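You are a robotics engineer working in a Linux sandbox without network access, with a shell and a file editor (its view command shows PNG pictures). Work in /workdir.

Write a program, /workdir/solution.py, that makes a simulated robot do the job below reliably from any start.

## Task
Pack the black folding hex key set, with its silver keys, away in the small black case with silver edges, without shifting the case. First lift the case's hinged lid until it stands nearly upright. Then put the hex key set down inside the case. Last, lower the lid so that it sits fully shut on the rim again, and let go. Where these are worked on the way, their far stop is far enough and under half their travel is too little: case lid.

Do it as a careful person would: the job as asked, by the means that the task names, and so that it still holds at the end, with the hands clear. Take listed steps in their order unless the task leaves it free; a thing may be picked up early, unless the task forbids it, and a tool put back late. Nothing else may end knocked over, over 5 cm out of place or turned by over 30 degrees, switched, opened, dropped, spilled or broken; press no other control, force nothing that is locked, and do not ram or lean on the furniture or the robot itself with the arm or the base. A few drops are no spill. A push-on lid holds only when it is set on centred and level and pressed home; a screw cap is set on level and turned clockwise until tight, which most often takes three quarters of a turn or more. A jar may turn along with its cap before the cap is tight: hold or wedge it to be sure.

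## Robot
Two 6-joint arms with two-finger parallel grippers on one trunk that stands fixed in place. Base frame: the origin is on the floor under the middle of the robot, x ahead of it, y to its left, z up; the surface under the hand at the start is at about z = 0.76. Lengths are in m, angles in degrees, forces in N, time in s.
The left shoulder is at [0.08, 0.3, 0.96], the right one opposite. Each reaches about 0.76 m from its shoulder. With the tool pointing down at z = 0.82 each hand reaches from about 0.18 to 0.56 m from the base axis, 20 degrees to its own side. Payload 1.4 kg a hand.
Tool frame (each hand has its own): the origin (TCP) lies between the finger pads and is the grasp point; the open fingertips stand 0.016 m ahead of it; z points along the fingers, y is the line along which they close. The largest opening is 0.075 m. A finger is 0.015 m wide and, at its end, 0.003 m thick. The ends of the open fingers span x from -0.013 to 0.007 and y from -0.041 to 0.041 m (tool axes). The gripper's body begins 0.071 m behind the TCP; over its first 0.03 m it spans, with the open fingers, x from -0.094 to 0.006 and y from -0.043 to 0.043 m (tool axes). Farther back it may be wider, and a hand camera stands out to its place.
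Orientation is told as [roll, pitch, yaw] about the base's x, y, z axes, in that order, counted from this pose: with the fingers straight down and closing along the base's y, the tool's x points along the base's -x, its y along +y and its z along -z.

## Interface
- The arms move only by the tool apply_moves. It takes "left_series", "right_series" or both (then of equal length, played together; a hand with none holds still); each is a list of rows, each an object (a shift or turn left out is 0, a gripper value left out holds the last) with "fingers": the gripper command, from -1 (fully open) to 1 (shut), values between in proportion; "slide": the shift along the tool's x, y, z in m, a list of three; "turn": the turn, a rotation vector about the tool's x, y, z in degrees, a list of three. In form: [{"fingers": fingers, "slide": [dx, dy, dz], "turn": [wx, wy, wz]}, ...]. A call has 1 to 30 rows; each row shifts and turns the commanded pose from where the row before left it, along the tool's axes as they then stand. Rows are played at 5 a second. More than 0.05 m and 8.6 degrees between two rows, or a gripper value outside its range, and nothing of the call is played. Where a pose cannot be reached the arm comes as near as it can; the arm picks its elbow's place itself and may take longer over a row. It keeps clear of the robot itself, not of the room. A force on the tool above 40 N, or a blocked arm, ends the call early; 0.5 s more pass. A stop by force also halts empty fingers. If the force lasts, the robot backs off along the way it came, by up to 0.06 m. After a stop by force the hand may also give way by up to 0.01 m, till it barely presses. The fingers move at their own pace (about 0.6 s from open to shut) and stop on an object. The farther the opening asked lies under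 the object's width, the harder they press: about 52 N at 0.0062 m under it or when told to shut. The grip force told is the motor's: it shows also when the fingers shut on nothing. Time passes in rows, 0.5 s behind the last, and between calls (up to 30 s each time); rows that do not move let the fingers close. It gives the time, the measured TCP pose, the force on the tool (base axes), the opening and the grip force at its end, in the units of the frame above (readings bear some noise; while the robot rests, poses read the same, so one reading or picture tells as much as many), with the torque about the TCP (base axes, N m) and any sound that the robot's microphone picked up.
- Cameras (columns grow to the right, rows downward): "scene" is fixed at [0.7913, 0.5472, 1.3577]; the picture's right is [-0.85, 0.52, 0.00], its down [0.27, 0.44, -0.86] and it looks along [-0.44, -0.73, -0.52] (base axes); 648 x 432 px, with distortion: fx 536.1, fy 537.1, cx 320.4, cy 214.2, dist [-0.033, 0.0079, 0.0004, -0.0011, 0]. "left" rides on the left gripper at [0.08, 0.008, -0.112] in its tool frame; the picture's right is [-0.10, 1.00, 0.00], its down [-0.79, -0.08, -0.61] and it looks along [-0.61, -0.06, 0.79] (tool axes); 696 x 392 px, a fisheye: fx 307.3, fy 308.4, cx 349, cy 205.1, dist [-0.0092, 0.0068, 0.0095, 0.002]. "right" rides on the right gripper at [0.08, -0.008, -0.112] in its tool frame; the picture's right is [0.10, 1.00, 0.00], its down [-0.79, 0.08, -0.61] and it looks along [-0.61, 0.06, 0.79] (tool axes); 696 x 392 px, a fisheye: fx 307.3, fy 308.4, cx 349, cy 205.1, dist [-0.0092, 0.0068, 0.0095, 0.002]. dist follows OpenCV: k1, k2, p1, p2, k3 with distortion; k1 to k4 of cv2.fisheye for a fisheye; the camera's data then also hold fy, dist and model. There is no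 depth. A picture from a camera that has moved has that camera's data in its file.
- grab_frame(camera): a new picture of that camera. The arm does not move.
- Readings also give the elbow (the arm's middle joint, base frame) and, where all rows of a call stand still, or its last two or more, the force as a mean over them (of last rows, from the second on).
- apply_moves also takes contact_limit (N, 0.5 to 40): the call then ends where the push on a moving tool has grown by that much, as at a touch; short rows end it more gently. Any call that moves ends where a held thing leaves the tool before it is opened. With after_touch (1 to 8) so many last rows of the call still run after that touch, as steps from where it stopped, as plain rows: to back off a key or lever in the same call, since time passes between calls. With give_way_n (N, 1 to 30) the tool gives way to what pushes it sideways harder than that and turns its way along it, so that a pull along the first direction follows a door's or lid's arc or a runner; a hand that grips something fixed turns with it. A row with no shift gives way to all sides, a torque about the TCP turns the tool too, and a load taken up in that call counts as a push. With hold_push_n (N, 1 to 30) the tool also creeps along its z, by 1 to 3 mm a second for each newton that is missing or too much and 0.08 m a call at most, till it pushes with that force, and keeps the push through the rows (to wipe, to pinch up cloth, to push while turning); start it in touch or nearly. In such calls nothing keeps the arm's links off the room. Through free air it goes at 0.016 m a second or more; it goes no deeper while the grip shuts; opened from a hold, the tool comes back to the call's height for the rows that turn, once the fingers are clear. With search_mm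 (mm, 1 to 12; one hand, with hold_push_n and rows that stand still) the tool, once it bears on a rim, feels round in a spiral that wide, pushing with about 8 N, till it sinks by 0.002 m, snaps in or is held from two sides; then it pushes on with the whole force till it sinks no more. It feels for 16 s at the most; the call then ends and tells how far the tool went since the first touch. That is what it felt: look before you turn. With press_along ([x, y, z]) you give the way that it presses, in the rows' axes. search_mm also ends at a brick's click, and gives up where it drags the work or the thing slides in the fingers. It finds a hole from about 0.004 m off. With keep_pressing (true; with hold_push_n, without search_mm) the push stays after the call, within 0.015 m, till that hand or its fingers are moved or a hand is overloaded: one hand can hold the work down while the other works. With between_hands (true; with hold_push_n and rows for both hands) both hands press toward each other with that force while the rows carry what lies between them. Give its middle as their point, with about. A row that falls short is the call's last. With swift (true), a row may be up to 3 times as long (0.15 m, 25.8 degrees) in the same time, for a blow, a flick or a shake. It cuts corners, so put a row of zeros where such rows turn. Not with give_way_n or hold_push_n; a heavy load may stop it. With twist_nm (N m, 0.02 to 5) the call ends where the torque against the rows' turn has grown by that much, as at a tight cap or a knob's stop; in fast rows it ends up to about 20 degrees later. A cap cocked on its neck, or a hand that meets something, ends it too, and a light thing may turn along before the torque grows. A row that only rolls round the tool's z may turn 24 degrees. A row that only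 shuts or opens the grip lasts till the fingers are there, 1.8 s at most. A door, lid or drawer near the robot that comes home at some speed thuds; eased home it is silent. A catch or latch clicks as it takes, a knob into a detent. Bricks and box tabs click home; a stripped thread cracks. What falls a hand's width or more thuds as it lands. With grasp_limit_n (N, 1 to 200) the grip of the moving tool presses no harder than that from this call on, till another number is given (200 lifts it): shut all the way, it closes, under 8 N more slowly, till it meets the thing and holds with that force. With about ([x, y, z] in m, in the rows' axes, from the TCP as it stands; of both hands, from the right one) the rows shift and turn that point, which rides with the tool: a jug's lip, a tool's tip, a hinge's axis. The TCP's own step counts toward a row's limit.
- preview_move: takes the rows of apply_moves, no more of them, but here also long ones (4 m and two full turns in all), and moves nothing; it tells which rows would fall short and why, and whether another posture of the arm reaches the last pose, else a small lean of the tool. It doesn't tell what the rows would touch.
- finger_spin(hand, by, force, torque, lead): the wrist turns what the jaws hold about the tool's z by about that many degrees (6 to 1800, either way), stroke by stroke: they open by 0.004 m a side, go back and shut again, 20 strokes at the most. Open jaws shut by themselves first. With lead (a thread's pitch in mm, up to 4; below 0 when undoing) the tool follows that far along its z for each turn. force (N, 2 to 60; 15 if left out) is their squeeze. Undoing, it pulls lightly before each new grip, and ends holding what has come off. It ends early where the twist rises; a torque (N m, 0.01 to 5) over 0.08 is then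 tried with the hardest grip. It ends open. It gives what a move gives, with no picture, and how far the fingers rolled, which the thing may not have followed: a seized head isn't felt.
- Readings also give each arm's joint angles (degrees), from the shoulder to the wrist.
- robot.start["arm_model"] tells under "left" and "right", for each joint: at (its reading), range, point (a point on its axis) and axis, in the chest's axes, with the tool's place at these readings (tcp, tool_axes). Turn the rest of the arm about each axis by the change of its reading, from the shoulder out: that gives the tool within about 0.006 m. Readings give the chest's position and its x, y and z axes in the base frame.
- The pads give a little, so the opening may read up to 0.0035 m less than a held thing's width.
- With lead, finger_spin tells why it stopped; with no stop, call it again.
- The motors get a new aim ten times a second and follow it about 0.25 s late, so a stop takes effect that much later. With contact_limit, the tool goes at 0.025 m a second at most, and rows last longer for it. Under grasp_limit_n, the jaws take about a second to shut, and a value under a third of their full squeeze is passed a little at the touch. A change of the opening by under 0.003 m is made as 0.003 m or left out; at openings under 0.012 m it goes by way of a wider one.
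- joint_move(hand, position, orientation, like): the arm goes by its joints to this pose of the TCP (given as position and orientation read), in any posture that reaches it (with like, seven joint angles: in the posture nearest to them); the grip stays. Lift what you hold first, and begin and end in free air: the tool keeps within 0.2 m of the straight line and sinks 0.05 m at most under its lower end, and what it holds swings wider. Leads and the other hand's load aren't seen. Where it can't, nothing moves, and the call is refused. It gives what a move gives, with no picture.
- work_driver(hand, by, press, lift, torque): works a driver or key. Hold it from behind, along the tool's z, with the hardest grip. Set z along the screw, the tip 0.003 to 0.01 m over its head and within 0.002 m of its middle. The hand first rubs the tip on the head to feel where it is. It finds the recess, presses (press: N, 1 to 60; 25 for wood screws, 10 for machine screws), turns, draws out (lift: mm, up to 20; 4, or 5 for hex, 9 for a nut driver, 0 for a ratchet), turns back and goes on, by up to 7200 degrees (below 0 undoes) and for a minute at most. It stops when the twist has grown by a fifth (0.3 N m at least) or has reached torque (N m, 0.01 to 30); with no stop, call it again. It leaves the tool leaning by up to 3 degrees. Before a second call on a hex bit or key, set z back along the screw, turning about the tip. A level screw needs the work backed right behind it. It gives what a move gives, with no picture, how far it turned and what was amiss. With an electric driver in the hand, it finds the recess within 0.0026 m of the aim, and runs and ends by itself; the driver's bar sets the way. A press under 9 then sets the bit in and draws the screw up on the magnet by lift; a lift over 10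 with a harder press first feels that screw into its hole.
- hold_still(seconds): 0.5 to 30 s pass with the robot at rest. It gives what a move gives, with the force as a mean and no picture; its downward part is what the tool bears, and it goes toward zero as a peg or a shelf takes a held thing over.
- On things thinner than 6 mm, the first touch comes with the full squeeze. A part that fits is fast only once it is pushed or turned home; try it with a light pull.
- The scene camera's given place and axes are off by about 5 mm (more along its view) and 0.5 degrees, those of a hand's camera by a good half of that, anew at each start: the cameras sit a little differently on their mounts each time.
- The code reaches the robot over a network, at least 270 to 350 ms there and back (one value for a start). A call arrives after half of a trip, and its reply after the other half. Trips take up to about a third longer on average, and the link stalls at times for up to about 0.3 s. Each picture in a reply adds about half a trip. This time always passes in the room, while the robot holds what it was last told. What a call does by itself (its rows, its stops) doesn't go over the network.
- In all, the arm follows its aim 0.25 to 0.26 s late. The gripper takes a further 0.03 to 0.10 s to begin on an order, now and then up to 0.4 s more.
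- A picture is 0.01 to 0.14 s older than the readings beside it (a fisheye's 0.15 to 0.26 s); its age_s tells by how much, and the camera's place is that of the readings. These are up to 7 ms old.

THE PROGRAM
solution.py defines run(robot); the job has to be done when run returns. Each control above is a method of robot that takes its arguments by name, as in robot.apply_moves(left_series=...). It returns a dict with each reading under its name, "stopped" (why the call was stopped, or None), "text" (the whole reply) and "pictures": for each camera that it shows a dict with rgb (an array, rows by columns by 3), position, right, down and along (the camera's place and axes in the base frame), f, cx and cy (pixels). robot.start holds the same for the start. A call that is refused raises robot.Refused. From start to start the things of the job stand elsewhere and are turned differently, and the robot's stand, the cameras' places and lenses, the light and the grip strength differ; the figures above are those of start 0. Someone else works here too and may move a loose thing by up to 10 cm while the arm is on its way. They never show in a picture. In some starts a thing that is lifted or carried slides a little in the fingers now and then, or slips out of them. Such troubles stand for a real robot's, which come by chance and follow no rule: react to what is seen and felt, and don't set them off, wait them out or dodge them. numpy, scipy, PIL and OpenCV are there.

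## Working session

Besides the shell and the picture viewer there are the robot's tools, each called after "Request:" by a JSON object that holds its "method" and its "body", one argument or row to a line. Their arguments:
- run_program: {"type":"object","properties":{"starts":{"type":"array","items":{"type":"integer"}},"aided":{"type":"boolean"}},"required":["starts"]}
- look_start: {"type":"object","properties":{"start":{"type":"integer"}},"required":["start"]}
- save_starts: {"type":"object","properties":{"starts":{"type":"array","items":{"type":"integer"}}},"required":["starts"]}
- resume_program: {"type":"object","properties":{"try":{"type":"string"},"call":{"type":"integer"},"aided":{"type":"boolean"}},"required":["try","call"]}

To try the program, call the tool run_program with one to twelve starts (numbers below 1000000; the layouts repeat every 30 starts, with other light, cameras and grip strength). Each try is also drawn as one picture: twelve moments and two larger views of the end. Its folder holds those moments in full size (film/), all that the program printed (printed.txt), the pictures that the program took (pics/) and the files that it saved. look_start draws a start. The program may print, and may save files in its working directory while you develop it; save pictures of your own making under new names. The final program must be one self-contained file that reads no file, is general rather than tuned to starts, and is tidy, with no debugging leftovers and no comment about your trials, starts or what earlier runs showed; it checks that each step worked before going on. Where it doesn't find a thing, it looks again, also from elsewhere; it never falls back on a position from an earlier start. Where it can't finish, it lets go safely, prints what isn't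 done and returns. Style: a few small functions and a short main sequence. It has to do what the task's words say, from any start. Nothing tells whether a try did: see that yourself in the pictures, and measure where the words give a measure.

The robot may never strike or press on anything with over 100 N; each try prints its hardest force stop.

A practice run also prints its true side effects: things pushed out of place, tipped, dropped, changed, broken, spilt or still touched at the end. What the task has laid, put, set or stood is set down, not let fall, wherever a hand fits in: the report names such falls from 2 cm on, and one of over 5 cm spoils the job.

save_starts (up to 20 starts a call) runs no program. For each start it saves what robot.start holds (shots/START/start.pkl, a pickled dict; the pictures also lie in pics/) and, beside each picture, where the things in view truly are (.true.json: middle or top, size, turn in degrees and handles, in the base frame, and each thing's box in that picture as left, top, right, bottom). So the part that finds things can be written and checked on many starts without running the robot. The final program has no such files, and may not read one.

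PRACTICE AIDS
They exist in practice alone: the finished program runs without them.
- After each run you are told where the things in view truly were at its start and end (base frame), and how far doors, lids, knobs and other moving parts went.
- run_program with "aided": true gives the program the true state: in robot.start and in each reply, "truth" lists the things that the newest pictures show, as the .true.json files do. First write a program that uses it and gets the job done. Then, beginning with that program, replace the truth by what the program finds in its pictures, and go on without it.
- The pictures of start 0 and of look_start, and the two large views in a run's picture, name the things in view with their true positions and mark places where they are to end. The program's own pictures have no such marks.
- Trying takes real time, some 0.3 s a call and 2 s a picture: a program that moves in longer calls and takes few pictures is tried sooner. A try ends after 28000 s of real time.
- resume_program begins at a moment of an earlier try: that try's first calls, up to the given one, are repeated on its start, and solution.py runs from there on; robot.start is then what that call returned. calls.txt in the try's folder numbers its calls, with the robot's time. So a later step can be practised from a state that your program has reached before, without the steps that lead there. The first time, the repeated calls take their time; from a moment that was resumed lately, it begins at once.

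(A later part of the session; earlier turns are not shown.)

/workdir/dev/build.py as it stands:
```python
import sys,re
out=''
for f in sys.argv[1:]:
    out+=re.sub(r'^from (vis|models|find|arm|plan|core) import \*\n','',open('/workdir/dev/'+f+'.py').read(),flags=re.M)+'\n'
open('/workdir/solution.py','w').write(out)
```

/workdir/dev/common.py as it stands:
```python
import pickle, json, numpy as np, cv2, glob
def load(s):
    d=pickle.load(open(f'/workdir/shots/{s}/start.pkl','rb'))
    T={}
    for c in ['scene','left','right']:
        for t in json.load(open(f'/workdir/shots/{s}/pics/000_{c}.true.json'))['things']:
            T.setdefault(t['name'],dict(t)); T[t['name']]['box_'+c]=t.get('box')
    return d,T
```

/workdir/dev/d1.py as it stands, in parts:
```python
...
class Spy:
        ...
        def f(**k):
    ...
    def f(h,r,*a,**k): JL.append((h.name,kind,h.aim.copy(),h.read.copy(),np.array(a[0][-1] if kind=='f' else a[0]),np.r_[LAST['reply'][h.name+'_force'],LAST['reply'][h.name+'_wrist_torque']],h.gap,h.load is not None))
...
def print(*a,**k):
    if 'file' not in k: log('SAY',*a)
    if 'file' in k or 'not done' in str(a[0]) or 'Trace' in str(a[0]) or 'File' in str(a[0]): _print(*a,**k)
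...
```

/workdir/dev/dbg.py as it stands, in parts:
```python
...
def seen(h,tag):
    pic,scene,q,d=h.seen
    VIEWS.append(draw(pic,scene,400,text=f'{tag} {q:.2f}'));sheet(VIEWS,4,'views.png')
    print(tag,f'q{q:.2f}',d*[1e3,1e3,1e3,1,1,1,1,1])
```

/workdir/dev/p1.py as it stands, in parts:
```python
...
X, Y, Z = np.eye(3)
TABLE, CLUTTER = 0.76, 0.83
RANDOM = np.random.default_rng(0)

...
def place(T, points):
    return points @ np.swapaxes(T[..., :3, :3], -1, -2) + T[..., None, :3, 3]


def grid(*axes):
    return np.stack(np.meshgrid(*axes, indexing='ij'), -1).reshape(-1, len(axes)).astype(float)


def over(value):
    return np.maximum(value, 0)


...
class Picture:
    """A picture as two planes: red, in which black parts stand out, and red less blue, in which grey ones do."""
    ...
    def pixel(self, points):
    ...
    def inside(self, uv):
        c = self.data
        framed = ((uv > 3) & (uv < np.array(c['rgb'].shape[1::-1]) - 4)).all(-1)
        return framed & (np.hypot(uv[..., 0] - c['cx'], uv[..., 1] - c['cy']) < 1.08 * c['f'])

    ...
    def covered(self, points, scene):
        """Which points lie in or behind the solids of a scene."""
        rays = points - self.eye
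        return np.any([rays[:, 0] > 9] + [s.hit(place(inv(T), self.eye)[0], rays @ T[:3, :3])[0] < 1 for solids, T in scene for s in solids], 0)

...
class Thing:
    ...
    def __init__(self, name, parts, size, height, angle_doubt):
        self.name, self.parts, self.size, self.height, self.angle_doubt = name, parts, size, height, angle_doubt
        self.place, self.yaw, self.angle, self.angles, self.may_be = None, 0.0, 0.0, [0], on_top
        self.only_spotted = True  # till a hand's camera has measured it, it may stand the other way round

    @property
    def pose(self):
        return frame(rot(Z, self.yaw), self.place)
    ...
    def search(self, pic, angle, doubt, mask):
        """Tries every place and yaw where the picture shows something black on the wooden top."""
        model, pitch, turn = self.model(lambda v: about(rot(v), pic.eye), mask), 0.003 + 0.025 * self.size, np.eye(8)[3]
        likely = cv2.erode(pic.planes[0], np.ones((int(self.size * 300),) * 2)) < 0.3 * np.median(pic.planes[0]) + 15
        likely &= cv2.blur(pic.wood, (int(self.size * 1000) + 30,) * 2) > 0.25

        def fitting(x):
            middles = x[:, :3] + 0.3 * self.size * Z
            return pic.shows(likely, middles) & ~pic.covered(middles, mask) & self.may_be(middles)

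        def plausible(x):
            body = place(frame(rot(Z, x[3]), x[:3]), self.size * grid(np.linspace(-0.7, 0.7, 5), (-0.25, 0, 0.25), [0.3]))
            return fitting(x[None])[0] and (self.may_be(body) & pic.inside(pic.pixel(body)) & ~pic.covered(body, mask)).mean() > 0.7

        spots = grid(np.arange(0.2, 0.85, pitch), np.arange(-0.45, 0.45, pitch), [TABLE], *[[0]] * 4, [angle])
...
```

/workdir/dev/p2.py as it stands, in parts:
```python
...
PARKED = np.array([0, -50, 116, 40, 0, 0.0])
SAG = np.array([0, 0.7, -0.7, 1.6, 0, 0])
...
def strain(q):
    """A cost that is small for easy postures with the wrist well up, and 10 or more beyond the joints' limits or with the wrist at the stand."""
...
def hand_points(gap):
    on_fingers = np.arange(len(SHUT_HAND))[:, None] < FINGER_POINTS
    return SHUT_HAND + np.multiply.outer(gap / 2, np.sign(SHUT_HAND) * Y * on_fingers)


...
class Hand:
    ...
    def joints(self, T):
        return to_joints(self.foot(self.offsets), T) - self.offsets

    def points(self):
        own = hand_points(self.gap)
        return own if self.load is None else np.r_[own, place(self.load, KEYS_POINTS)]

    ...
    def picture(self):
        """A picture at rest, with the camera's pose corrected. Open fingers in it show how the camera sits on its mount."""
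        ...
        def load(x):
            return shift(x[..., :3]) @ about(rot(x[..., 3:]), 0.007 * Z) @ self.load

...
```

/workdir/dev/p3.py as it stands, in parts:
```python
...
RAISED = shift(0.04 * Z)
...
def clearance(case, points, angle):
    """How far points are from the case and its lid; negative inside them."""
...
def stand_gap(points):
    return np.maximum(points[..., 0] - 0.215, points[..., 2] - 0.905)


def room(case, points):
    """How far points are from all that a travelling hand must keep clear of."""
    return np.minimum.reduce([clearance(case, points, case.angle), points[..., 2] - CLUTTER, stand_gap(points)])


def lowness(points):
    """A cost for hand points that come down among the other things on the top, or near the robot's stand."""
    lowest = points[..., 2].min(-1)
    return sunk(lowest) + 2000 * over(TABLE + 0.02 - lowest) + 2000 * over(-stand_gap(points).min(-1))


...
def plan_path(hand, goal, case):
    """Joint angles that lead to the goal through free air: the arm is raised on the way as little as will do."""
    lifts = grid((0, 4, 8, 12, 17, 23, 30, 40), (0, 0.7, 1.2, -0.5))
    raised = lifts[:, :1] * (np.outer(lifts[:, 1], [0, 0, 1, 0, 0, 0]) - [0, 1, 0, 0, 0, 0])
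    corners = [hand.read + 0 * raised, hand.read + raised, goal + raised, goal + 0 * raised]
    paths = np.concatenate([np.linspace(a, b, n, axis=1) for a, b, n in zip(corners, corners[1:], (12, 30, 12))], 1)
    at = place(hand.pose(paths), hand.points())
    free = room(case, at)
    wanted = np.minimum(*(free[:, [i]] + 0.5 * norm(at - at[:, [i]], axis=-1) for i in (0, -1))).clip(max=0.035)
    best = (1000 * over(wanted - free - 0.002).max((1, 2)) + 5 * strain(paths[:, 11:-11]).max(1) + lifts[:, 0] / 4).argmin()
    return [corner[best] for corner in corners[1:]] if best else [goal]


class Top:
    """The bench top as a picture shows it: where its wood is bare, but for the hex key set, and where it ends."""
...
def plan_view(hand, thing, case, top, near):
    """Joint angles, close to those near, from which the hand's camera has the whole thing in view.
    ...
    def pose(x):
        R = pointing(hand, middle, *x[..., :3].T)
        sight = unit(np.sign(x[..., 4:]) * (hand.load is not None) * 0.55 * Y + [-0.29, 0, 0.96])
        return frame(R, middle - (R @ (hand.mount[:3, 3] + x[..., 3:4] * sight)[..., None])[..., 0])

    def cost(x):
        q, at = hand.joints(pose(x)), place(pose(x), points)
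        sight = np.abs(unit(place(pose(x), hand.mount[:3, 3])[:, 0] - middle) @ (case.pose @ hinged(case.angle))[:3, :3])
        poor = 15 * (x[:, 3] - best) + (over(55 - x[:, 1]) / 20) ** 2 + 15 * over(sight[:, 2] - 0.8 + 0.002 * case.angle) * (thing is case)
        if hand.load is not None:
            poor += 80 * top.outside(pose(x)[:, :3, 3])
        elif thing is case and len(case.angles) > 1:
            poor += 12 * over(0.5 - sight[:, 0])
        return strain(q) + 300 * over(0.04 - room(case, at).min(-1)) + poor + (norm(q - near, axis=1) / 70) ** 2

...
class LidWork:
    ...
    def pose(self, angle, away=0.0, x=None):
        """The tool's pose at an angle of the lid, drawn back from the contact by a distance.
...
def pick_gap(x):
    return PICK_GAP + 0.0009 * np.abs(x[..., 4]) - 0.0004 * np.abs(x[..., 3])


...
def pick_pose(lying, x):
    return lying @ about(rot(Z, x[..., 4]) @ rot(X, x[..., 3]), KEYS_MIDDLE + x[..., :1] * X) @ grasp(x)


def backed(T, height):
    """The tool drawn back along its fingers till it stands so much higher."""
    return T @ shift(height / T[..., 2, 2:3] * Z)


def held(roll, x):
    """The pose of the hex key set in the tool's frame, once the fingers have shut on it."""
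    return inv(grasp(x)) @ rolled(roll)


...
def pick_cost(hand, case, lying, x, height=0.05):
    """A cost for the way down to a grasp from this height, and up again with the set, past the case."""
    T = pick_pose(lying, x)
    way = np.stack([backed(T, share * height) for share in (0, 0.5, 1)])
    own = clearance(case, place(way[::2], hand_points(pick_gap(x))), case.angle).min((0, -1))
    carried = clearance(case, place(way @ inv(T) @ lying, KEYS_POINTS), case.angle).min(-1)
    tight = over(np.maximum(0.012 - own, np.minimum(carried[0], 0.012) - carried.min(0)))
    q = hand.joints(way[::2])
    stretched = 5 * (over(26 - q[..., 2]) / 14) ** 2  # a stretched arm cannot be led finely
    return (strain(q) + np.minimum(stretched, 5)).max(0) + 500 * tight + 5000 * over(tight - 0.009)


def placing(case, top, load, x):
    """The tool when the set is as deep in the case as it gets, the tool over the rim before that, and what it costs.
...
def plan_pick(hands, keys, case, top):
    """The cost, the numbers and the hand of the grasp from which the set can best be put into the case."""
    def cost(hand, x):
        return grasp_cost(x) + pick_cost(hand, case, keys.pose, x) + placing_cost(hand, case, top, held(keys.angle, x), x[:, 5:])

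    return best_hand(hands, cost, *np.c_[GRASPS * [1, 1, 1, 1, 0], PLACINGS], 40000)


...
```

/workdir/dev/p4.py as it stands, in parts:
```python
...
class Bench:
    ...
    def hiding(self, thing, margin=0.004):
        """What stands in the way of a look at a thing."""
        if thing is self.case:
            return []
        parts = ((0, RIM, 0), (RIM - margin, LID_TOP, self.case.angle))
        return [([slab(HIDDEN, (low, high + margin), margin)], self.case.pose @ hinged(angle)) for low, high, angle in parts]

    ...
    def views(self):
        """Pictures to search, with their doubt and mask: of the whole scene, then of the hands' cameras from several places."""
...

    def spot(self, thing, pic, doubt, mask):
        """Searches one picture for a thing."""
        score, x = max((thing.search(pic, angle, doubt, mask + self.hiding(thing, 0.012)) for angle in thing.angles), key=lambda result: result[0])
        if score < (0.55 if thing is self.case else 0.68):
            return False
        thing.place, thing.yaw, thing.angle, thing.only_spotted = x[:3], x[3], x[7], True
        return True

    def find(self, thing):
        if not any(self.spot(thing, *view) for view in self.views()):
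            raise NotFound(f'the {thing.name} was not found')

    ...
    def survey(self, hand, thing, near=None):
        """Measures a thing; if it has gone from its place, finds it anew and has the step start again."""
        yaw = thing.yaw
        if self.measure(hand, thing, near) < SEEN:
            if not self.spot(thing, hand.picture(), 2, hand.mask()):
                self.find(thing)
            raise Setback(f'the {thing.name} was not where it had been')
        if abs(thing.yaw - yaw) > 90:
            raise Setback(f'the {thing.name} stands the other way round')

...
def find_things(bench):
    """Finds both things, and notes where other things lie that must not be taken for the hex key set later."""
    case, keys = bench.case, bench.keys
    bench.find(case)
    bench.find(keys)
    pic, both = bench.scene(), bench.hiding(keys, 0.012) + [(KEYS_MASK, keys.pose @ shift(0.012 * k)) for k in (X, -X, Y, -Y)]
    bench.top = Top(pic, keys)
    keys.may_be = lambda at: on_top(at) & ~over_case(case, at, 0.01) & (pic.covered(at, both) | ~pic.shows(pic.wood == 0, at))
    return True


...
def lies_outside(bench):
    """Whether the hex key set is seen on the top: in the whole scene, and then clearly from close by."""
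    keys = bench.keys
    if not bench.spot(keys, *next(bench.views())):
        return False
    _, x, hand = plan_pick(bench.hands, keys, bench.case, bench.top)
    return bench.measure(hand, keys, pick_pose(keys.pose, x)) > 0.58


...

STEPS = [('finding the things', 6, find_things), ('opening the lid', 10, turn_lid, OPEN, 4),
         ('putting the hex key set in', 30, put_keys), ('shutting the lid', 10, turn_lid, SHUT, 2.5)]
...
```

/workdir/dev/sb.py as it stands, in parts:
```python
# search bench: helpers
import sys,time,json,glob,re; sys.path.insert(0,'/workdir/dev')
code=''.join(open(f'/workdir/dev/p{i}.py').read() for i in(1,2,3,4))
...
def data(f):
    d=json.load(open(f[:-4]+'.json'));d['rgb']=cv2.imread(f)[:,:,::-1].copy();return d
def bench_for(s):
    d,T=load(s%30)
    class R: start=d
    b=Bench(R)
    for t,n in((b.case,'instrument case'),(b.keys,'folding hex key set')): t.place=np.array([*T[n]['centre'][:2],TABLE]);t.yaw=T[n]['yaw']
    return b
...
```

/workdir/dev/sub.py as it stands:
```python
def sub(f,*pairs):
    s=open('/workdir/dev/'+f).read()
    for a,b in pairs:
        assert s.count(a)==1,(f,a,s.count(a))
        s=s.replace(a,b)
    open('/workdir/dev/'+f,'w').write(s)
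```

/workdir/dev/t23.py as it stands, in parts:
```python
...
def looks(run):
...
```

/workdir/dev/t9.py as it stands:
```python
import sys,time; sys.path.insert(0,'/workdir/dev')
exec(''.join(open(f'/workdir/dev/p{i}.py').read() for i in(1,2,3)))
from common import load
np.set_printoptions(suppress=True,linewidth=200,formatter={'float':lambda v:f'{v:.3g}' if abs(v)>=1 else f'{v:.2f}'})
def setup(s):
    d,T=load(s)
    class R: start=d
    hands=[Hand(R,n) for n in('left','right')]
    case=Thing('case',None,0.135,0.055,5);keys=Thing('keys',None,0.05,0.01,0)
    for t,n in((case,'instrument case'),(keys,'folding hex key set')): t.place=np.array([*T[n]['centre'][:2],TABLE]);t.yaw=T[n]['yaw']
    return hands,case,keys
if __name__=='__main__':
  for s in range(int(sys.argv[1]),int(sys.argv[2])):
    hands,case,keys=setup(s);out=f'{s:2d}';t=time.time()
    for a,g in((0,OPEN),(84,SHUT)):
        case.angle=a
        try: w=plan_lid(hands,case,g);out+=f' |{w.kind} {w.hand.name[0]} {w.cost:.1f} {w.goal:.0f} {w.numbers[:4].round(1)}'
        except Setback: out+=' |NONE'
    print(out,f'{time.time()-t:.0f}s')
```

```bash
cd /workdir/dev && python3 - <<'E'
from sb import *
from scipy.optimize import least_squares
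pic=Picture(data('/workdir/runs/040_start319/pics/004_scene.png'))
for uv,z in(((197,133),0.893),((647,211),0.893),((241,90),0.893),((275,122),0.893),((583,178),0.893)):
    print(uv,least_squares(lambda p:pic.pixel(np.r_[p,z])-uv,[0.2,0]).x.round(3).tolist())
print(least_squares(lambda p:np.r_[pic.pixel(np.r_[p[:2],0.893])-(197,133),pic.pixel(p)-(199,157)],[0.2,0,0.85]).x.round(3).tolist())
E
python3 - <<'E'
import sys;sys.path.insert(0,'/workdir/dev')
import os;os.chdir('/workdir/dev')
from sub import sub
sub('p3.py',
("""    return np.maximum(points[..., 0] - 0.215, points[..., 2] - 0.905)
""","""    return np.maximum(points[..., 0] - 0.185, points[..., 2] - 0.895)
"""),
("""    \"\"\"How far points are from all that a travelling hand must keep clear of.\"\"\"
    return np.minimum.reduce([clearance(case, points, case.angle), points[..., 2] - CLUTTER, stand_gap(points)])
""","""    \"\"\"How far points are from each of the things that a travelling hand must keep clear of.\"\"\"
    return np.stack([clearance(case, points, case.angle), points[..., 2] - CLUTTER, stand_gap(points)])
"""),
("2000 * over(-stand_gap(points).min(-1))","2000 * over(0.025 - stand_gap(points).min(-1))"),
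("""the arm is raised on the way as little as will do.\"\"\"
    lifts = grid((0, 4, 8, 12, 17, 23, 30, 40), (0, 0.7, 1.2, -0.5))
    raised = lifts[:, :1] * (np.outer(lifts[:, 1], [0, 0, 1, 0, 0, 0]) - [0, 1, 0, 0, 0, 0])
    corners = [hand.read + 0 * raised, hand.read + raised, goal + raised, goal + 0 * raised]
""","""at either end the arm is raised as little as will do.\"\"\"
    lifts = grid(*[(0, 5, 10, 16, 25, 38)] * 2, (0, 0.7, 1.2, -0.5))
    up = np.outer(lifts[:, 2], [0, 0, 1, 0, 0, 0]) - [0, 1, 0, 0, 0, 0]
    corners = [hand.read + 0 * up, hand.read + lifts[:, :1] * up, goal + lifts[:, 1:2] * up, goal + 0 * up]
"""),
("""    wanted = np.minimum(*(free[:, [i]] + 0.5 * norm(at - at[:, [i]], axis=-1) for i in (0, -1))).clip(max=0.035)
    best = (1000 * over(wanted - free - 0.002).max((1, 2)) + 5 * strain(paths[:, 11:-11]).max(1) + lifts[:, 0] / 4).argmin()
    return [corner[best] for corner in corners[1:]] if best else [goal]
""","""    wanted = np.minimum(*(free[:, :, [i]] + 0.5 * norm(at - at[:, [i]], axis=-1) for i in (0, -1))).clip(max=0.04)
    tight = [2000, 1000, 500] @ over(wanted - free - 0.002).max((2, 3))
    best = (tight + 5 * strain(paths[:, 11:-11]).max(1) + lifts[:, :2].sum(1) / 8).argmin()
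    return [corner[best] for corner, lift in zip(corners[1:3], lifts[best]) if lift] + [goal]
"""),
("300 * over(0.04 - room(case, at).min(-1))","300 * over(0.04 - room(case, at).min((0, -1)))"),
("""    own = clearance(case, place(way[::2], hand_points(pick_gap(x))), case.angle).min((0, -1))
""","""    at = place(way[::2], hand_points(pick_gap(x)))
    own = np.minimum(clearance(case, at, case.angle), stand_gap(at) - 0.008).min((0, -1))
"""))
E
cat > t76.py <<'E'
# clearances along the carry paths
import sys;sys.path.insert(0,'/workdir/dev')
from t9 import *
old={};exec(''.join(open(f'/workdir/dev/old/039/p{i}.py').read() for i in(1,2,3)),old)
for s in eval(sys.argv[1]):
    hands,case,keys=setup(s);case.angle=86
    for h in hands: h.offsets=SAG
    top=Top(Picture(load(s)[0]["pictures"]["scene"]),keys)
    c,x,h=plan_pick(hands,keys,case,top);T=pick_pose(keys.pose,x);out=f'{s:2} {h.name[0]} {c:4.1f} stand {stand_gap(place(backed(T,0.05),hand_points(0.05))).min()*1e3:3.0f}'
    down,above,_=placing(case,top,held(0,x),x[None,5:]);h.gap=0.05
    q0=plan_view(h,keys,case,top,h.joints(T));q1=h.joints(backed(T,0.05));h.load=held(0,x);h.gap=0.03;q2=plan_view(h,case,case,top,h.joints(above[0]));q3=h.joints(RAISED@above[0])
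    for a,b,ld in((PARKED,q0,None),(q0,q1,None),(q1,q2,h.load),(q2,q3,h.load),(q3,PARKED,None)):
        h.read=a;h.load=ld;out+=' |'
        for f in(old['plan_path'],plan_path):
            t=time.time();cs=[a]+f(h,b,case);t=time.time()-t;P=np.concatenate([np.linspace(u,v,40) for u,v in zip(cs,cs[1:])]);r=room(case,place(h.pose(P),h.points())).min(-1)
            mid=r[:,8:-8].min(1) if 0 else r.min(1);ends=np.minimum(r[:,0],r[:,-1])
            out+=' '+','.join(f'{m*1e3:.0f}' if m<min(e-0.002,0.03) else '.' for m,e in zip(mid,ends))+f'/{len(cs)-1}'
    print(out,f'{t:.1f}s',flush=True)
E
export OMP_NUM_THREADS=1 OPENBLAS_NUM_THREADS=1; (python3 t76.py 'range(15)' > /tmp/a.txt &  python3 t76.py 'range(15,30)' > /tmp/b.txt; wait); cat /tmp/a.txt /tmp/b.txt | sed 's/\.,\.,\.//g'
```

```text
(197, 133) [0.224, -0.386]
(647, 211) [0.195, 0.389]
(241, 90) [0.035, -0.387]
(275, 122) [0.137, -0.265]
(583, 178) [0.134, 0.295]
[0.225, -0.387, 0.841]
 0 r  7.6 stand  52 | /1 /1 | /3 /1 | /3 /3 | /3 /2 | /1 /2 0.2s
 1 l  6.6 stand 200 | /1 /1 | /1 /1 | /3 /3 | /3 /2 | /1 /2 0.1s
 2 r 13.9 stand 129 | /1 /1 | /1 /1 | /3 /2 | /3 /2 | /1 /2 0.2s
 3 r  4.4 stand 107 | /1 /1 | /1 /1 | /3 /3 | /3 /2 | /1 /1 0.2s
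 4 l 11.9 stand 321 | /1 /1 | /1 /2 | /3 /2 | /3 /2 | /1 /2 0.1s
 5 r  4.8 stand  56 | /3 /2 | /1 /1 | /3 /2 | /1 /1 | /1 /1 0.2s
 6 r  7.0 stand 140 | /1 /1 | /1 /1 | /3 /2 | /3 /3 | /1 /1 0.1s
 7 l  8.0 stand 191 | /1 /1 | /1 /1 | /3 /2 | /3 /2 | /1 /2 0.2s
 8 l 36.6 stand 305 | /1 /1 | /1 /1 | /3 /3 | /3 /2 | /1 /1 0.2s
 9 l 51.8 stand 296 | /1 /1 | /1 /1 | /1 /1 | /3 /2 | /3 /2 0.2s
10 r 18.2 stand 177 | /1 /1 | /3 /2 | /3 /3 | /1 /1 | /3 /2 0.1s
11 l 11.8 stand 215 | /1 /1 | /1 /1 | /1 /1 | /3 /2 | /3 /2 0.2s
12 r  5.8 stand 117 | /1 /1 | /1 /1 | /3 /3 | /3 /2 | /1 /1 0.2s
13 l 10.9 stand 198 | /1 /1 | /1 /1 | /3 /2 | /1 /1 | /3 /2 0.1s
14 l  9.9 stand 238 | /1 /1 | /1 /1 | /3 /2 | /3 /2 | /3 /2 0.1s
15 l 10.3 stand 129 | /1 /1 | /1 /1 | /1 /1 | /3 /2 | /1 /1 0.1s
16 l  7.8 stand  19 | /1 /1 | /3 /2 | /3 /2 | /3 /3 | /1 /1 0.1s
17 l 19.3 stand 339 | /1 /1 | /1 /1 | 27,.,./1 /2 | /3 /2 | /3 /2 0.2s
18 r 12.6 stand  61 | /1 /1 | /3 /1 | 29,.,./3 /2 | /1 /1 | /1 /2 0.2s
19 r  8.1 stand  95 | /1 /1 | /1 /2 | /3 /2 | /1 /1 | /1 /1 0.1s
20 r 28.5 stand  78 | /1 /1 | /1 /1 | /3 /3 | /1 /2 | /1 /1 0.2s
21 r  3.9 stand 151 | /1 /1 | /1 /1 | /3 /3 | /3 /2 | /1 /1 0.1s
22 r  9.1 stand 199 | /1 /1 | /1 /2 | /3 /2 | /3 /2 | /3 /2 0.3s
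23 l 52.4 stand 277 | /1 /1 | /1 /1 | /3 /3 | /3 /2 | /3 /2 0.1s
24 l 10.9 stand 266 | /1 /1 | /1 /1 | /3 /3 | /3 /2 | /1 /2 0.2s
25 r 32.6 stand 157 | /1 /1 | /1 /1 | /3 /3 | /3 /3 | /1 /1 0.2s
26 r  9.6 stand  34 | /1 /1 | /3 /2 | /3 /2 | /1 /1 | /3 /2 0.1s
27 l 11.4 stand 187 | /1 /1 | /1 /1 | /1 /1 | /3 /2 | /3 /2 0.2s
28 l 60.1 stand 376 | /1 /1 | /1 /1 | /3 /3 | /3 /2 | /1 /1 0.1s
29 r  6.4 stand  31 | /1 /2 | /1 /1 | /3 /2 | /1 /1 | /1 /1 0.1s
```

```bash
cd /workdir/dev && python3 - <<'E'
from sub import sub
sub('p1.py',
("< 0.3 * np.median(pic.planes[0]) + 15","< 0.6 * np.median(pic.planes[0]) + 15"),
("(int(self.size * 1000) + 30,) * 2) > 0.25","(int(self.size * 1000) + 30,) * 2) > 0.2"),
("""it may stand the other way round

""","""it may stand the other way round
        self.refuted = []  # places where it was spotted but then not seen from close by

"""),
("""            return fitting(x[None])[0] and (self.may_be(body) & pic.inside(pic.pixel(body)) & ~pic.covered(body, mask)).mean() > 0.7
""","""            in_view = (self.may_be(body) & pic.inside(pic.pixel(body)) & ~pic.covered(body, mask)).mean() > 0.7
            return (fitting(x[None])[0] and in_view) * 0.8 ** sum(norm(x[:3] - at) < 0.04 for at in self.refuted)
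"""))
sub('p4.py',
("""    def spot(self, thing, pic, doubt, mask):
        \"\"\"Searches one picture for a thing.\"\"\"
        score, x = max((thing.search(pic, angle, doubt, mask + self.hiding(thing, 0.012)) for angle in thing.angles), key=lambda result: result[0])
        if score < (0.55 if thing is self.case else 0.68):
            return False
        thing.place, thing.yaw, thing.angle, thing.only_spotted = x[:3], x[3], x[7], True
        return True

    def find(self, thing):
        if not any(self.spot(thing, *view) for view in self.views()):
""","""    def spot(self, thing, views):
        \"\"\"Searches view after view till a thing is seen. With each further view, less is asked of the best sighting so far.\"\"\"
        sightings = []
        for k, (pic, doubt, mask) in enumerate(views):
            sightings += [thing.search(pic, angle, doubt, mask + self.hiding(thing, 0.012)) for angle in thing.angles]
            score, x = max(sightings, key=lambda sighting: sighting[0])
            if score > (0.55 if thing is self.case else 0.68) - 0.02 * k:
                thing.place, thing.yaw, thing.angle, thing.only_spotted = x[:3], x[3], x[7], True
                return True
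        return False

    def find(self, thing):
        if not self.spot(thing, self.views()):
"""),
("""            if not self.spot(thing, hand.picture(), 2, hand.mask()):
""","""            if thing.only_spotted:
                thing.refuted.append(thing.place)
            if not self.spot(thing, [(hand.picture(), 2, hand.mask())]):
"""),
("""    \"\"\"Finds both things, and notes where other things lie that must not be taken for the hex key set later.\"\"\"
    case, keys = bench.case, bench.keys
    bench.find(case)
    bench.find(keys)
""","""    \"\"\"Finds both things. Once a close look has borne the hex key set out, notes where other things lie that must not be taken for it.\"\"\"
    case, keys = bench.case, bench.keys
    for thing in case, keys:
        if thing.place is None:
            bench.find(thing)
    bench.survey(min(bench.hands, key=lambda hand: norm(hand.root - keys.place)), keys)
"""),
("bench.spot(keys, *next(bench.views()))","bench.spot(keys, [next(bench.views())])"),
("('finding the things', 6,","('finding the things', 12,"))
E
grep -n "def measure" -A7 p4.py; cat t10.py | head -5
```

```text
74:    def measure(self, hand, thing, near):
75-        """Takes a hand's camera to a thing and gives the score of that look."""
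76-        if hand.load is None and near is not None:
77-            hand.grip(WIDE)
78-        self.travel(hand, plan_view(hand, thing, self.case, self.top, hand.read if near is None else hand.joints(near)))
79-        return hand.look(thing, 0.012, thing.angles if hand.load is None else [thing.angle], self.hiding(thing)) or 0
80-
81-    def survey(self, hand, thing, near=None):
from t9 import *
for s in range(int(sys.argv[1]),int(sys.argv[2])):
    d,T=load(s);pic=Picture(d['pictures']['scene']);out=f'{s:2d}'
    case=Thing('case',lambda T,a:[(BODY,T),(LID,T@hinged(a))],0.135,0.055,5);keys=Thing('keys',lambda T,a:[(KEYS,T@rolled(a))],0.05,0.01,0)
    others=[]
```

```bash
cd /workdir/dev && python3 - <<'E'
from sb import *
import pickle
b=bench_for(19);T=load(19)[1]
for n in T:
    if 'carton' in n or 'mailer' in n: print(n,{k:v for k,v in T[n].items() if k in('centre','size','yaw')})
hs={h.name:h for h in b.hands}
last={}
for j in pickle.load(open('/workdir/runs/040_start319/joints.pkl','rb')):
    h=hs[j[0]];a=last.get(j[0],j[3]);last[j[0]]=j[3]
    at=place(h.pose(np.linspace(a,j[3],20)),hand_points(j[6])).reshape(-1,3);i=np.abs(at[:,1]).argmax()
    if abs(at[i,1])>0.45: print(j[0],j[3],at[i],j[5][:3])
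L=pickle.load(open('/workdir/runs/040_start319/looks.pkl','rb'))
print([(r['n'],r['truth'].get('plain carton',{}).get('centre')) for r in L])
E
grep -o "plain carton middle [^;]*" -h ../runs/*19/*.txt | sort | uniq -c
```

```text
flat mailer {'centre': [0.439, -0.612, 0.781], 'size': [0.17, 0.13, 0.042], 'yaw': -107.0}
right [-20.8 40.6 57.4 45.4 20.3 -41.1] [0.40 -0.54 0.96] [0.00 1.3 0.50]
right [0.10 -49.8 115 40.1 -0.00 -0.10] [0.40 -0.54 0.96] [0.00 -1.2 4.6]
right [-20.7 42.5 53.5 48.1 18.8 -42.6] [0.41 -0.54 0.97] [-8.2 2.6 -0.80]
right [0.00 -49.8 115 40.4 0.10 -0.40] [0.41 -0.54 0.97] [1.3 -0.50 1.6]
right [-21.2 40.8 57.2 44.9 19.5 -41.2] [0.40 -0.54 0.96] [-9.7 4.9 -1.7]
right [-0.40 -49.9 115 40.4 0.60 -0.60] [0.40 -0.54 0.96] [0.40 -3.1 4]
[(12, [0.413, -0.694, 1.02]), (19, [0.413, -0.694, 1.02]), (22, [0.413, -0.694, 1.02]), (44, [0.413, -0.694, 1.02]), (49, [0.413, -0.694, 1.02]), (52, [0.413, -0.694, 1.02]), (64, [0.413, -0.694, 1.02]), (68, [0.415, -0.697, 1.02]), (106, [0.413, -0.702, 1.02]), (144, [0.413, -0.703, 1.02])]
```

```bash
cd /workdir/dev && python3 - <<'E'
from sub import sub
sub('p1.py',("TABLE, CLUTTER = 0.76, 0.83\n","TABLE, CLUTTER = 0.76, 0.83  # the heights of the bench top and of the other things on it\nSIDES = 0.5  # farther to either side, taller things may stand\n"))
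sub('p3.py',("points[..., 2] - CLUTTER, stand_gap(points)])","points[..., 2] - CLUTTER, stand_gap(points), SIDES - np.abs(points[..., 1])])"),
("[2000, 1000, 500] @","[2000, 1000, 500, 500] @"))
E
cd .. && python3 dev/build.py p1 p2 p3 p4 d1 && python3 -m py_compile solution.py
```

```text
(no output)
```

Request:
{"method": "run_program", "body": {
  "starts": [316,319,346,317],
  "aided": true
}}

```text
start 316: the program ran to its end; ended at 326 s after 166 calls; force stops 0; side effects: none; picture: runs/041_start316/film.png
truly, at the start (base frame, m): case lid middle [0.442, -0.029, 0.861], turned to -0.0 degrees (shut 0.0, open 88.0); folding hex key set middle [0.308, -0.088, 0.77], turned -167.0 degrees; instrument case middle [0.442, -0.029, 0.805], turned -71.0 degrees; cycle key middle [0.412, -0.321, 0.82], slid to -0.0 (shut 0.0, open 0.003); close key middle [0.435, -0.298, 0.82], slid to -0.0 (shut 0.0, open 0.003); mode switch middle [0.385, -0.351, 0.823], slid to 0.0 (shut 0.0, open 0.016); open key middle [0.458, -0.274, 0.82], slid to -0.0 (shut 0.0, open 0.003); driver power switch middle [0.414, -0.38, 0.823], slid to 0.0 (shut 0.0, open 0.016); claw driver middle [0.431, -0.332, 0.788], turned -135.0 degrees; wooden test cylinder middle [0.583, -0.378, 0.815], turned -135.0 degrees; steel base plate middle [0.284, -0.456, 0.766], turned -135.0 degrees; printed wedge middle [0.241, -0.169, 0.764], turned -135.0 degrees; thinnest hex key middle [0.295, -0.1, 0.782], turned to 17.0 degrees (shut 0.0, open 180.0); thin hex key middle [0.298, -0.095, 0.782], turned to 13.0 degrees (shut 0.0, open 180.0); thick hex key middle [0.3, -0.089, 0.781], turned to 9.0 degrees (shut 0.0, open 180.0); thickest hex key middle [0.302, -0.082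, 0.779], turned to 3.8 degrees (shut 0.0, open 180.0)
truly, at the end (base frame, m): case lid middle [0.44, -0.028, 0.861], turned to -0.0 degrees (shut 0.0, open 88.0); instrument case middle [0.441, -0.028, 0.805], turned -71.0 degrees; mode switch middle [0.385, -0.351, 0.823], slid to 0.0 (shut 0.0, open 0.016); cycle key middle [0.412, -0.321, 0.82], slid to -0.0 (shut 0.0, open 0.003); driver power switch middle [0.414, -0.38, 0.823], slid to 0.0 (shut 0.0, open 0.016); close key middle [0.435, -0.298, 0.82], slid to -0.0 (shut 0.0, open 0.003); open key middle [0.458, -0.274, 0.82], slid to -0.0 (shut 0.0, open 0.003); claw driver middle [0.431, -0.332, 0.788], turned -135.0 degrees; printed wedge middle [0.241, -0.169, 0.764], turned -135.0 degrees; steel base plate middle [0.284, -0.456, 0.766], turned -135.0 degrees; plain carton middle [0.342, -0.694, 1.02], turned -107.0 degrees; wooden test cylinder middle [0.583, -0.378, 0.815], turned -135.0 degrees; driver mains cord middle [0.631, -0.451, 0.917]; supply carton middle [0.352, -0.689, 0.894], turned -107.0 degrees; flat mailer middle [0.368, -0.612, 0.781], turned -107.0 degrees
truly, parts that move: case lid turns from 0 (shut) to 88 (open) degrees: -0 at the start, -0 to 88 on the way, -0 at the end; cycle key slides from 0 (shut) to 3 (open) mm: -0 at the start, -0 to -0 on the way, -0 at the end; close key slides from 0 (shut) to 3 (open) mm: -0 at the start, -0 to -0 on the way, -0 at the end; mode switch slides from 0 (shut) to 16 (open) mm: 0 at the start, 0 to 0 on the way, 0 at the end; open key slides from 0 (shut) to 3 (open) mm: -0 at the start, -0 to -0 on the way, -0 at the end; driver power switch slides from 0 (shut) to 16 (open) mm: 0 at the start, 0 to 0 on the way, 0 at the end; thinnest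 hex key turns from 0 (shut) to 180 (open) degrees: 17 at the start, 16.6 to 17 on the way, 16.6 at the end; thin hex key turns from 0 (shut) to 180 (open) degrees: 13 at the start, 12.1 to 13 on the way, 12.1 at the end

start 319: the program ran to its end; ended at 390 s after 204 calls; force stops 0; side effects: meter case was pushed out of place; picture: runs/041_start319/film.png
truly, at the start (base frame, m): case lid middle [0.601, -0.072, 0.861], turned to -0.0 degrees (shut 0.0, open 88.0); folding hex key set middle [0.398, -0.009, 0.77], turned 1.0 degrees; instrument case middle [0.601, -0.072, 0.805], turned 28.0 degrees; mode switch middle [0.455, -0.351, 0.823], slid to 0.0 (shut 0.0, open 0.016); cycle key middle [0.482, -0.321, 0.82], slid to -0.0 (shut 0.0, open 0.003); close key middle [0.506, -0.298, 0.82], slid to -0.0 (shut 0.0, open 0.003); driver power switch middle [0.485, -0.38, 0.823], slid to 0.0 (shut 0.0, open 0.016); claw driver middle [0.502, -0.332, 0.788], turned -135.0 degrees; open key middle [0.529, -0.274, 0.82], slid to -0.0 (shut 0.0, open 0.003); printed wedge middle [0.312, -0.169, 0.764], turned -135.0 degrees; steel base plate middle [0.354, -0.456, 0.766], turned -135.0 degrees; wooden test cylinder middle [0.654, -0.378, 0.815], turned -135.0 degrees; thickest hex key middle [0.402, -0.016, 0.779], turned to 3.8 degrees (shut 0.0, open 180.0); thick hex key middle [0.406, -0.01, 0.781], turned to 9.0 degrees (shut 0.0, open 180.0); thin hex key middle [0.409, -0.004, 0.782], turned to 13.0 degrees (shut 0.0, open 180.0); thinnest hex key middle [0.413, 0.0, 0.782], turned to 17.0 degrees (shut 0.0, open 180.0)
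truly, at the end (base frame, m): case lid middle [0.56, -0.117, 0.861], turned to -0.0 degrees (shut 0.0, open 88.0); folding hex key set middle [0.398, -0.009, 0.77], turned 1.0 degrees; instrument case middle [0.56, -0.117, 0.805], turned 16.0 degrees; mode switch middle [0.455, -0.351, 0.823], slid to 0.0 (shut 0.0, open 0.016); cycle key middle [0.482, -0.321, 0.82], slid to -0.0 (shut 0.0, open 0.003); driver power switch middle [0.485, -0.38, 0.823], slid to 0.0 (shut 0.0, open 0.016); close key middle [0.506, -0.298, 0.82], slid to -0.0 (shut 0.0, open 0.003); printed wedge middle [0.312, -0.169, 0.764], turned -135.0 degrees; open key middle [0.529, -0.274, 0.82], slid to -0.0 (shut 0.0, open 0.003); steel base plate middle [0.354, -0.456, 0.766], turned -135.0 degrees; claw driver middle [0.502, -0.332, 0.788], turned -135.0 degrees; thinnest hex key middle [0.413, 0.0, 0.782], turned to 17.0 degrees (shut 0.0, open 180.0); thin hex key middle [0.409, -0.004, 0.782], turned to 13.0 degrees (shut 0.0, open 180.0); thick hex key middle [0.406, -0.01, 0.781], turned to 9.0 degrees (shut 0.0, open 180.0); plain carton middle [0.413, -0.694, 1.02], turned -107.0 degrees; thickest hex key middle [0.402, -0.016, 0.779], turned to 3.8 degrees (shut 0.0, open 180.0)
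truly, parts that move: case lid turns from 0 (shut) to 88 (open) degrees: -0 at the start, -0 to -0 on the way, -0 at the end; mode switch slides from 0 (shut) to 16 (open) mm: 0 at the start, 0 to 0 on the way, 0 at the end; cycle key slides from 0 (shut) to 3 (open) mm: -0 at the start, -0 to -0 on the way, -0 at the end; close key slides from 0 (shut) to 3 (open) mm: -0 at the start, -0 to -0 on the way, -0 at the end; driver power switch slides from 0 (shut) to 16 (open) mm: 0 at the start, 0 to 0 on the way, 0 at the end; open key slides from 0 (shut) to 3 (open) mm: -0 at the start, -0 to -0 on the way, -0 at the end; thickest hex key turns from 0 (shut) to 180 (open) degrees: 3.8 at the start, 3.8 to 3.8 on the way, 3.8 at the end; thick hex key turns from 0 (shut) to 180 (open) degrees: 9 at the start, 9 to 9 on the way, 9 at the end
not done: opening the lid, putting the hex key set in, shutting the lid

start 346: the program ran to its end; ended at 399 s after 191 calls; force stops 0; side effects: none; picture: runs/041_start346/film.png
truly, at the start (base frame, m): case lid middle [0.442, -0.029, 0.861], turned to -0.0 degrees (shut 0.0, open 88.0); folding hex key set middle [0.308, -0.088, 0.77], turned -167.0 degrees; instrument case middle [0.442, -0.029, 0.805], turned -71.0 degrees; cycle key middle [0.412, -0.321, 0.82], slid to -0.0 (shut 0.0, open 0.003); close key middle [0.435, -0.298, 0.82], slid to -0.0 (shut 0.0, open 0.003); mode switch middle [0.385, -0.351, 0.823], slid to 0.0 (shut 0.0, open 0.016); open key middle [0.458, -0.274, 0.82], slid to -0.0 (shut 0.0, open 0.003); driver power switch middle [0.414, -0.38, 0.823], slid to 0.0 (shut 0.0, open 0.016); claw driver middle [0.431, -0.332, 0.788], turned -135.0 degrees; wooden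 test cylinder middle [0.583, -0.378, 0.815], turned -135.0 degrees; steel base plate middle [0.284, -0.456, 0.766], turned -135.0 degrees; printed wedge middle [0.241, -0.169, 0.764], turned -135.0 degrees; thinnest hex key middle [0.295, -0.1, 0.782], turned to 17.0 degrees (shut 0.0, open 180.0); thin hex key middle [0.298, -0.095, 0.782], turned to 13.0 degrees (shut 0.0, open 180.0); thick hex key middle [0.3, -0.089, 0.781], turned to 9.0 degrees (shut 0.0, open 180.0); thickest hex key middle [0.302, -0.082, 0.779], turned to 3.8 degrees (shut 0.0, open 180.0)
truly, at the end (base frame, m): case lid middle [0.491, -0.011, 0.861], turned to -0.0 degrees (shut 0.0, open 88.0); instrument case middle [0.491, -0.011, 0.805], turned -74.0 degrees; mode switch middle [0.385, -0.351, 0.823], slid to 0.0 (shut 0.0, open 0.016); cycle key middle [0.412, -0.321, 0.82], slid to -0.0 (shut 0.0, open 0.003); driver power switch middle [0.414, -0.38, 0.823], slid to 0.0 (shut 0.0, open 0.016); close key middle [0.435, -0.298, 0.82], slid to -0.0 (shut 0.0, open 0.003); open key middle [0.458, -0.274, 0.82], slid to -0.0 (shut 0.0, open 0.003); claw driver middle [0.431, -0.332, 0.788], turned -135.0 degrees; printed wedge middle [0.241, -0.169, 0.764], turned -135.0 degrees; steel base plate middle [0.284, -0.456, 0.766], turned -135.0 degrees; plain carton middle [0.342, -0.694, 1.02], turned -107.0 degrees; wooden test cylinder middle [0.583, -0.378, 0.815], turned -135.0 degrees; driver mains cord middle [0.631, -0.451, 0.917]; supply carton middle [0.352, -0.689, 0.894], turned -107.0 degrees; flat mailer middle [0.368, -0.612, 0.781], turned -107.0 degrees
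truly, parts that move: case lid turns from 0 (shut) to 88 (open) degrees: -0 at the start, -0 to 88 on the way, -0 at the end; cycle key slides from 0 (shut) to 3 (open) mm: -0 at the start, -0 to -0 on the way, -0 at the end; close key slides from 0 (shut) to 3 (open) mm: -0 at the start, -0 to -0 on the way, -0 at the end; mode switch slides from 0 (shut) to 16 (open) mm: 0 at the start, 0 to 0 on the way, 0 at the end; open key slides from 0 (shut) to 3 (open) mm: -0 at the start, -0 to -0 on the way, -0 at the end; driver power switch slides from 0 (shut) to 16 (open) mm: 0 at the start, 0 to 0 on the way, 0 at the end; thinnest hex key turns from 0 (shut) to 180 (open) degrees: 17 at the start, 16.6 to 17 on the way, 16.6 at the end; thin hex key turns from 0 (shut) to 180 (open) degrees: 13 at the start, 12.1 to 13 on the way, 12.1 at the end

start 317: the program ran to its end; ended at 600 s after 238 calls; force stops 0; side effects: hex set on the floor; picture: runs/041_start317/film.png
truly, at the start (base frame, m): case lid middle [0.706, 0.033, 0.861], turned to -0.0 degrees (shut 0.0, open 88.0); folding hex key set middle [0.602, 0.121, 0.77], turned -87.0 degrees; instrument case middle [0.706, 0.033, 0.805], turned -102.0 degrees; mode switch middle [0.491, -0.386, 0.823], slid to 0.0 (shut 0.0, open 0.016); cycle key middle [0.518, -0.356, 0.82], slid to -0.0 (shut 0.0, open 0.003); close key middle [0.541, -0.333, 0.82], slid to -0.0 (shut 0.0, open 0.003); printed wedge middle [0.347, -0.204, 0.764], turned -135.0 degrees; open key middle [0.564, -0.31, 0.82], slid to -0.0 (shut 0.0, open 0.003); driver power switch middle [0.52, -0.416, 0.823], slid to 0.0 (shut 0.0, open 0.016); claw driver middle [0.537, -0.368, 0.788], turned -135.0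 degrees; steel base plate middle [0.39, -0.491, 0.766], turned -135.0 degrees; thickest hex key middle [0.595, 0.117, 0.779], turned to 3.8 degrees (shut 0.0, open 180.0); thick hex key middle [0.601, 0.113, 0.781], turned to 9.0 degrees (shut 0.0, open 180.0); thin hex key middle [0.607, 0.11, 0.782], turned to 13.0 degrees (shut 0.0, open 180.0); thinnest hex key middle [0.611, 0.107, 0.782], turned to 17.0 degrees (shut 0.0, open 180.0); wooden test cylinder middle [0.689, -0.414, 0.815], turned -135.0 degrees
truly, at the end (base frame, m): case lid middle [0.716, -0.043, 0.888], turned to 85.0 degrees (shut 0.0, open 88.0); folding hex key set middle [0.51, 0.439, 0.01], turned 32.0 degrees; instrument case middle [0.672, -0.034, 0.805], turned -101.0 degrees; printed wedge middle [0.347, -0.204, 0.764], turned -135.0 degrees; mode switch middle [0.491, -0.386, 0.823], slid to 0.0 (shut 0.0, open 0.016); cycle key middle [0.518, -0.356, 0.82], slid to -0.0 (shut 0.0, open 0.003); close key middle [0.541, -0.333, 0.82], slid to -0.0 (shut 0.0, open 0.003); driver power switch middle [0.52, -0.416, 0.823], slid to 0.0 (shut 0.0, open 0.016); open key middle [0.564, -0.31, 0.82], slid to -0.0 (shut 0.0, open 0.003); steel base plate middle [0.39, -0.491, 0.766], turned -135.0 degrees; claw driver middle [0.537, -0.368, 0.788], turned -135.0 degrees
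truly, parts that move: case lid turns from 0 (shut) to 88 (open) degrees: -0 at the start, -0 to 85 on the way, 85 at the end; mode switch slides from 0 (shut) to 16 (open) mm: 0 at the start, 0 to 0 on the way, 0 at the end; cycle key slides from 0 (shut) to 3 (open) mm: -0 at the start, -0 to -0 on the way, -0 at the end; close key slides from 0 (shut) to 3 (open) mm: -0 at the start, -0 to -0 on the way, -0 at the end; open key slides from 0 (shut) to 3 (open) mm: -0 at the start, -0 to -0 on the way, -0 at the end; driver power switch slides from 0 (shut) to 16 (open) mm: 0 at the start, 0 to 0 on the way, 0 at the end; thickest hex key turns from 0 (shut) to 180 (open) degrees: 3.8 at the start, 3.5 to 4.1 on the way, 4.1 at the end; thick hex key turns from 0 (shut) to 180 (open) degrees: 9 at the start, 8.9 to 9.2 on the way, 9.2 at the end
not done: putting the hex key set in, shutting the lid
```

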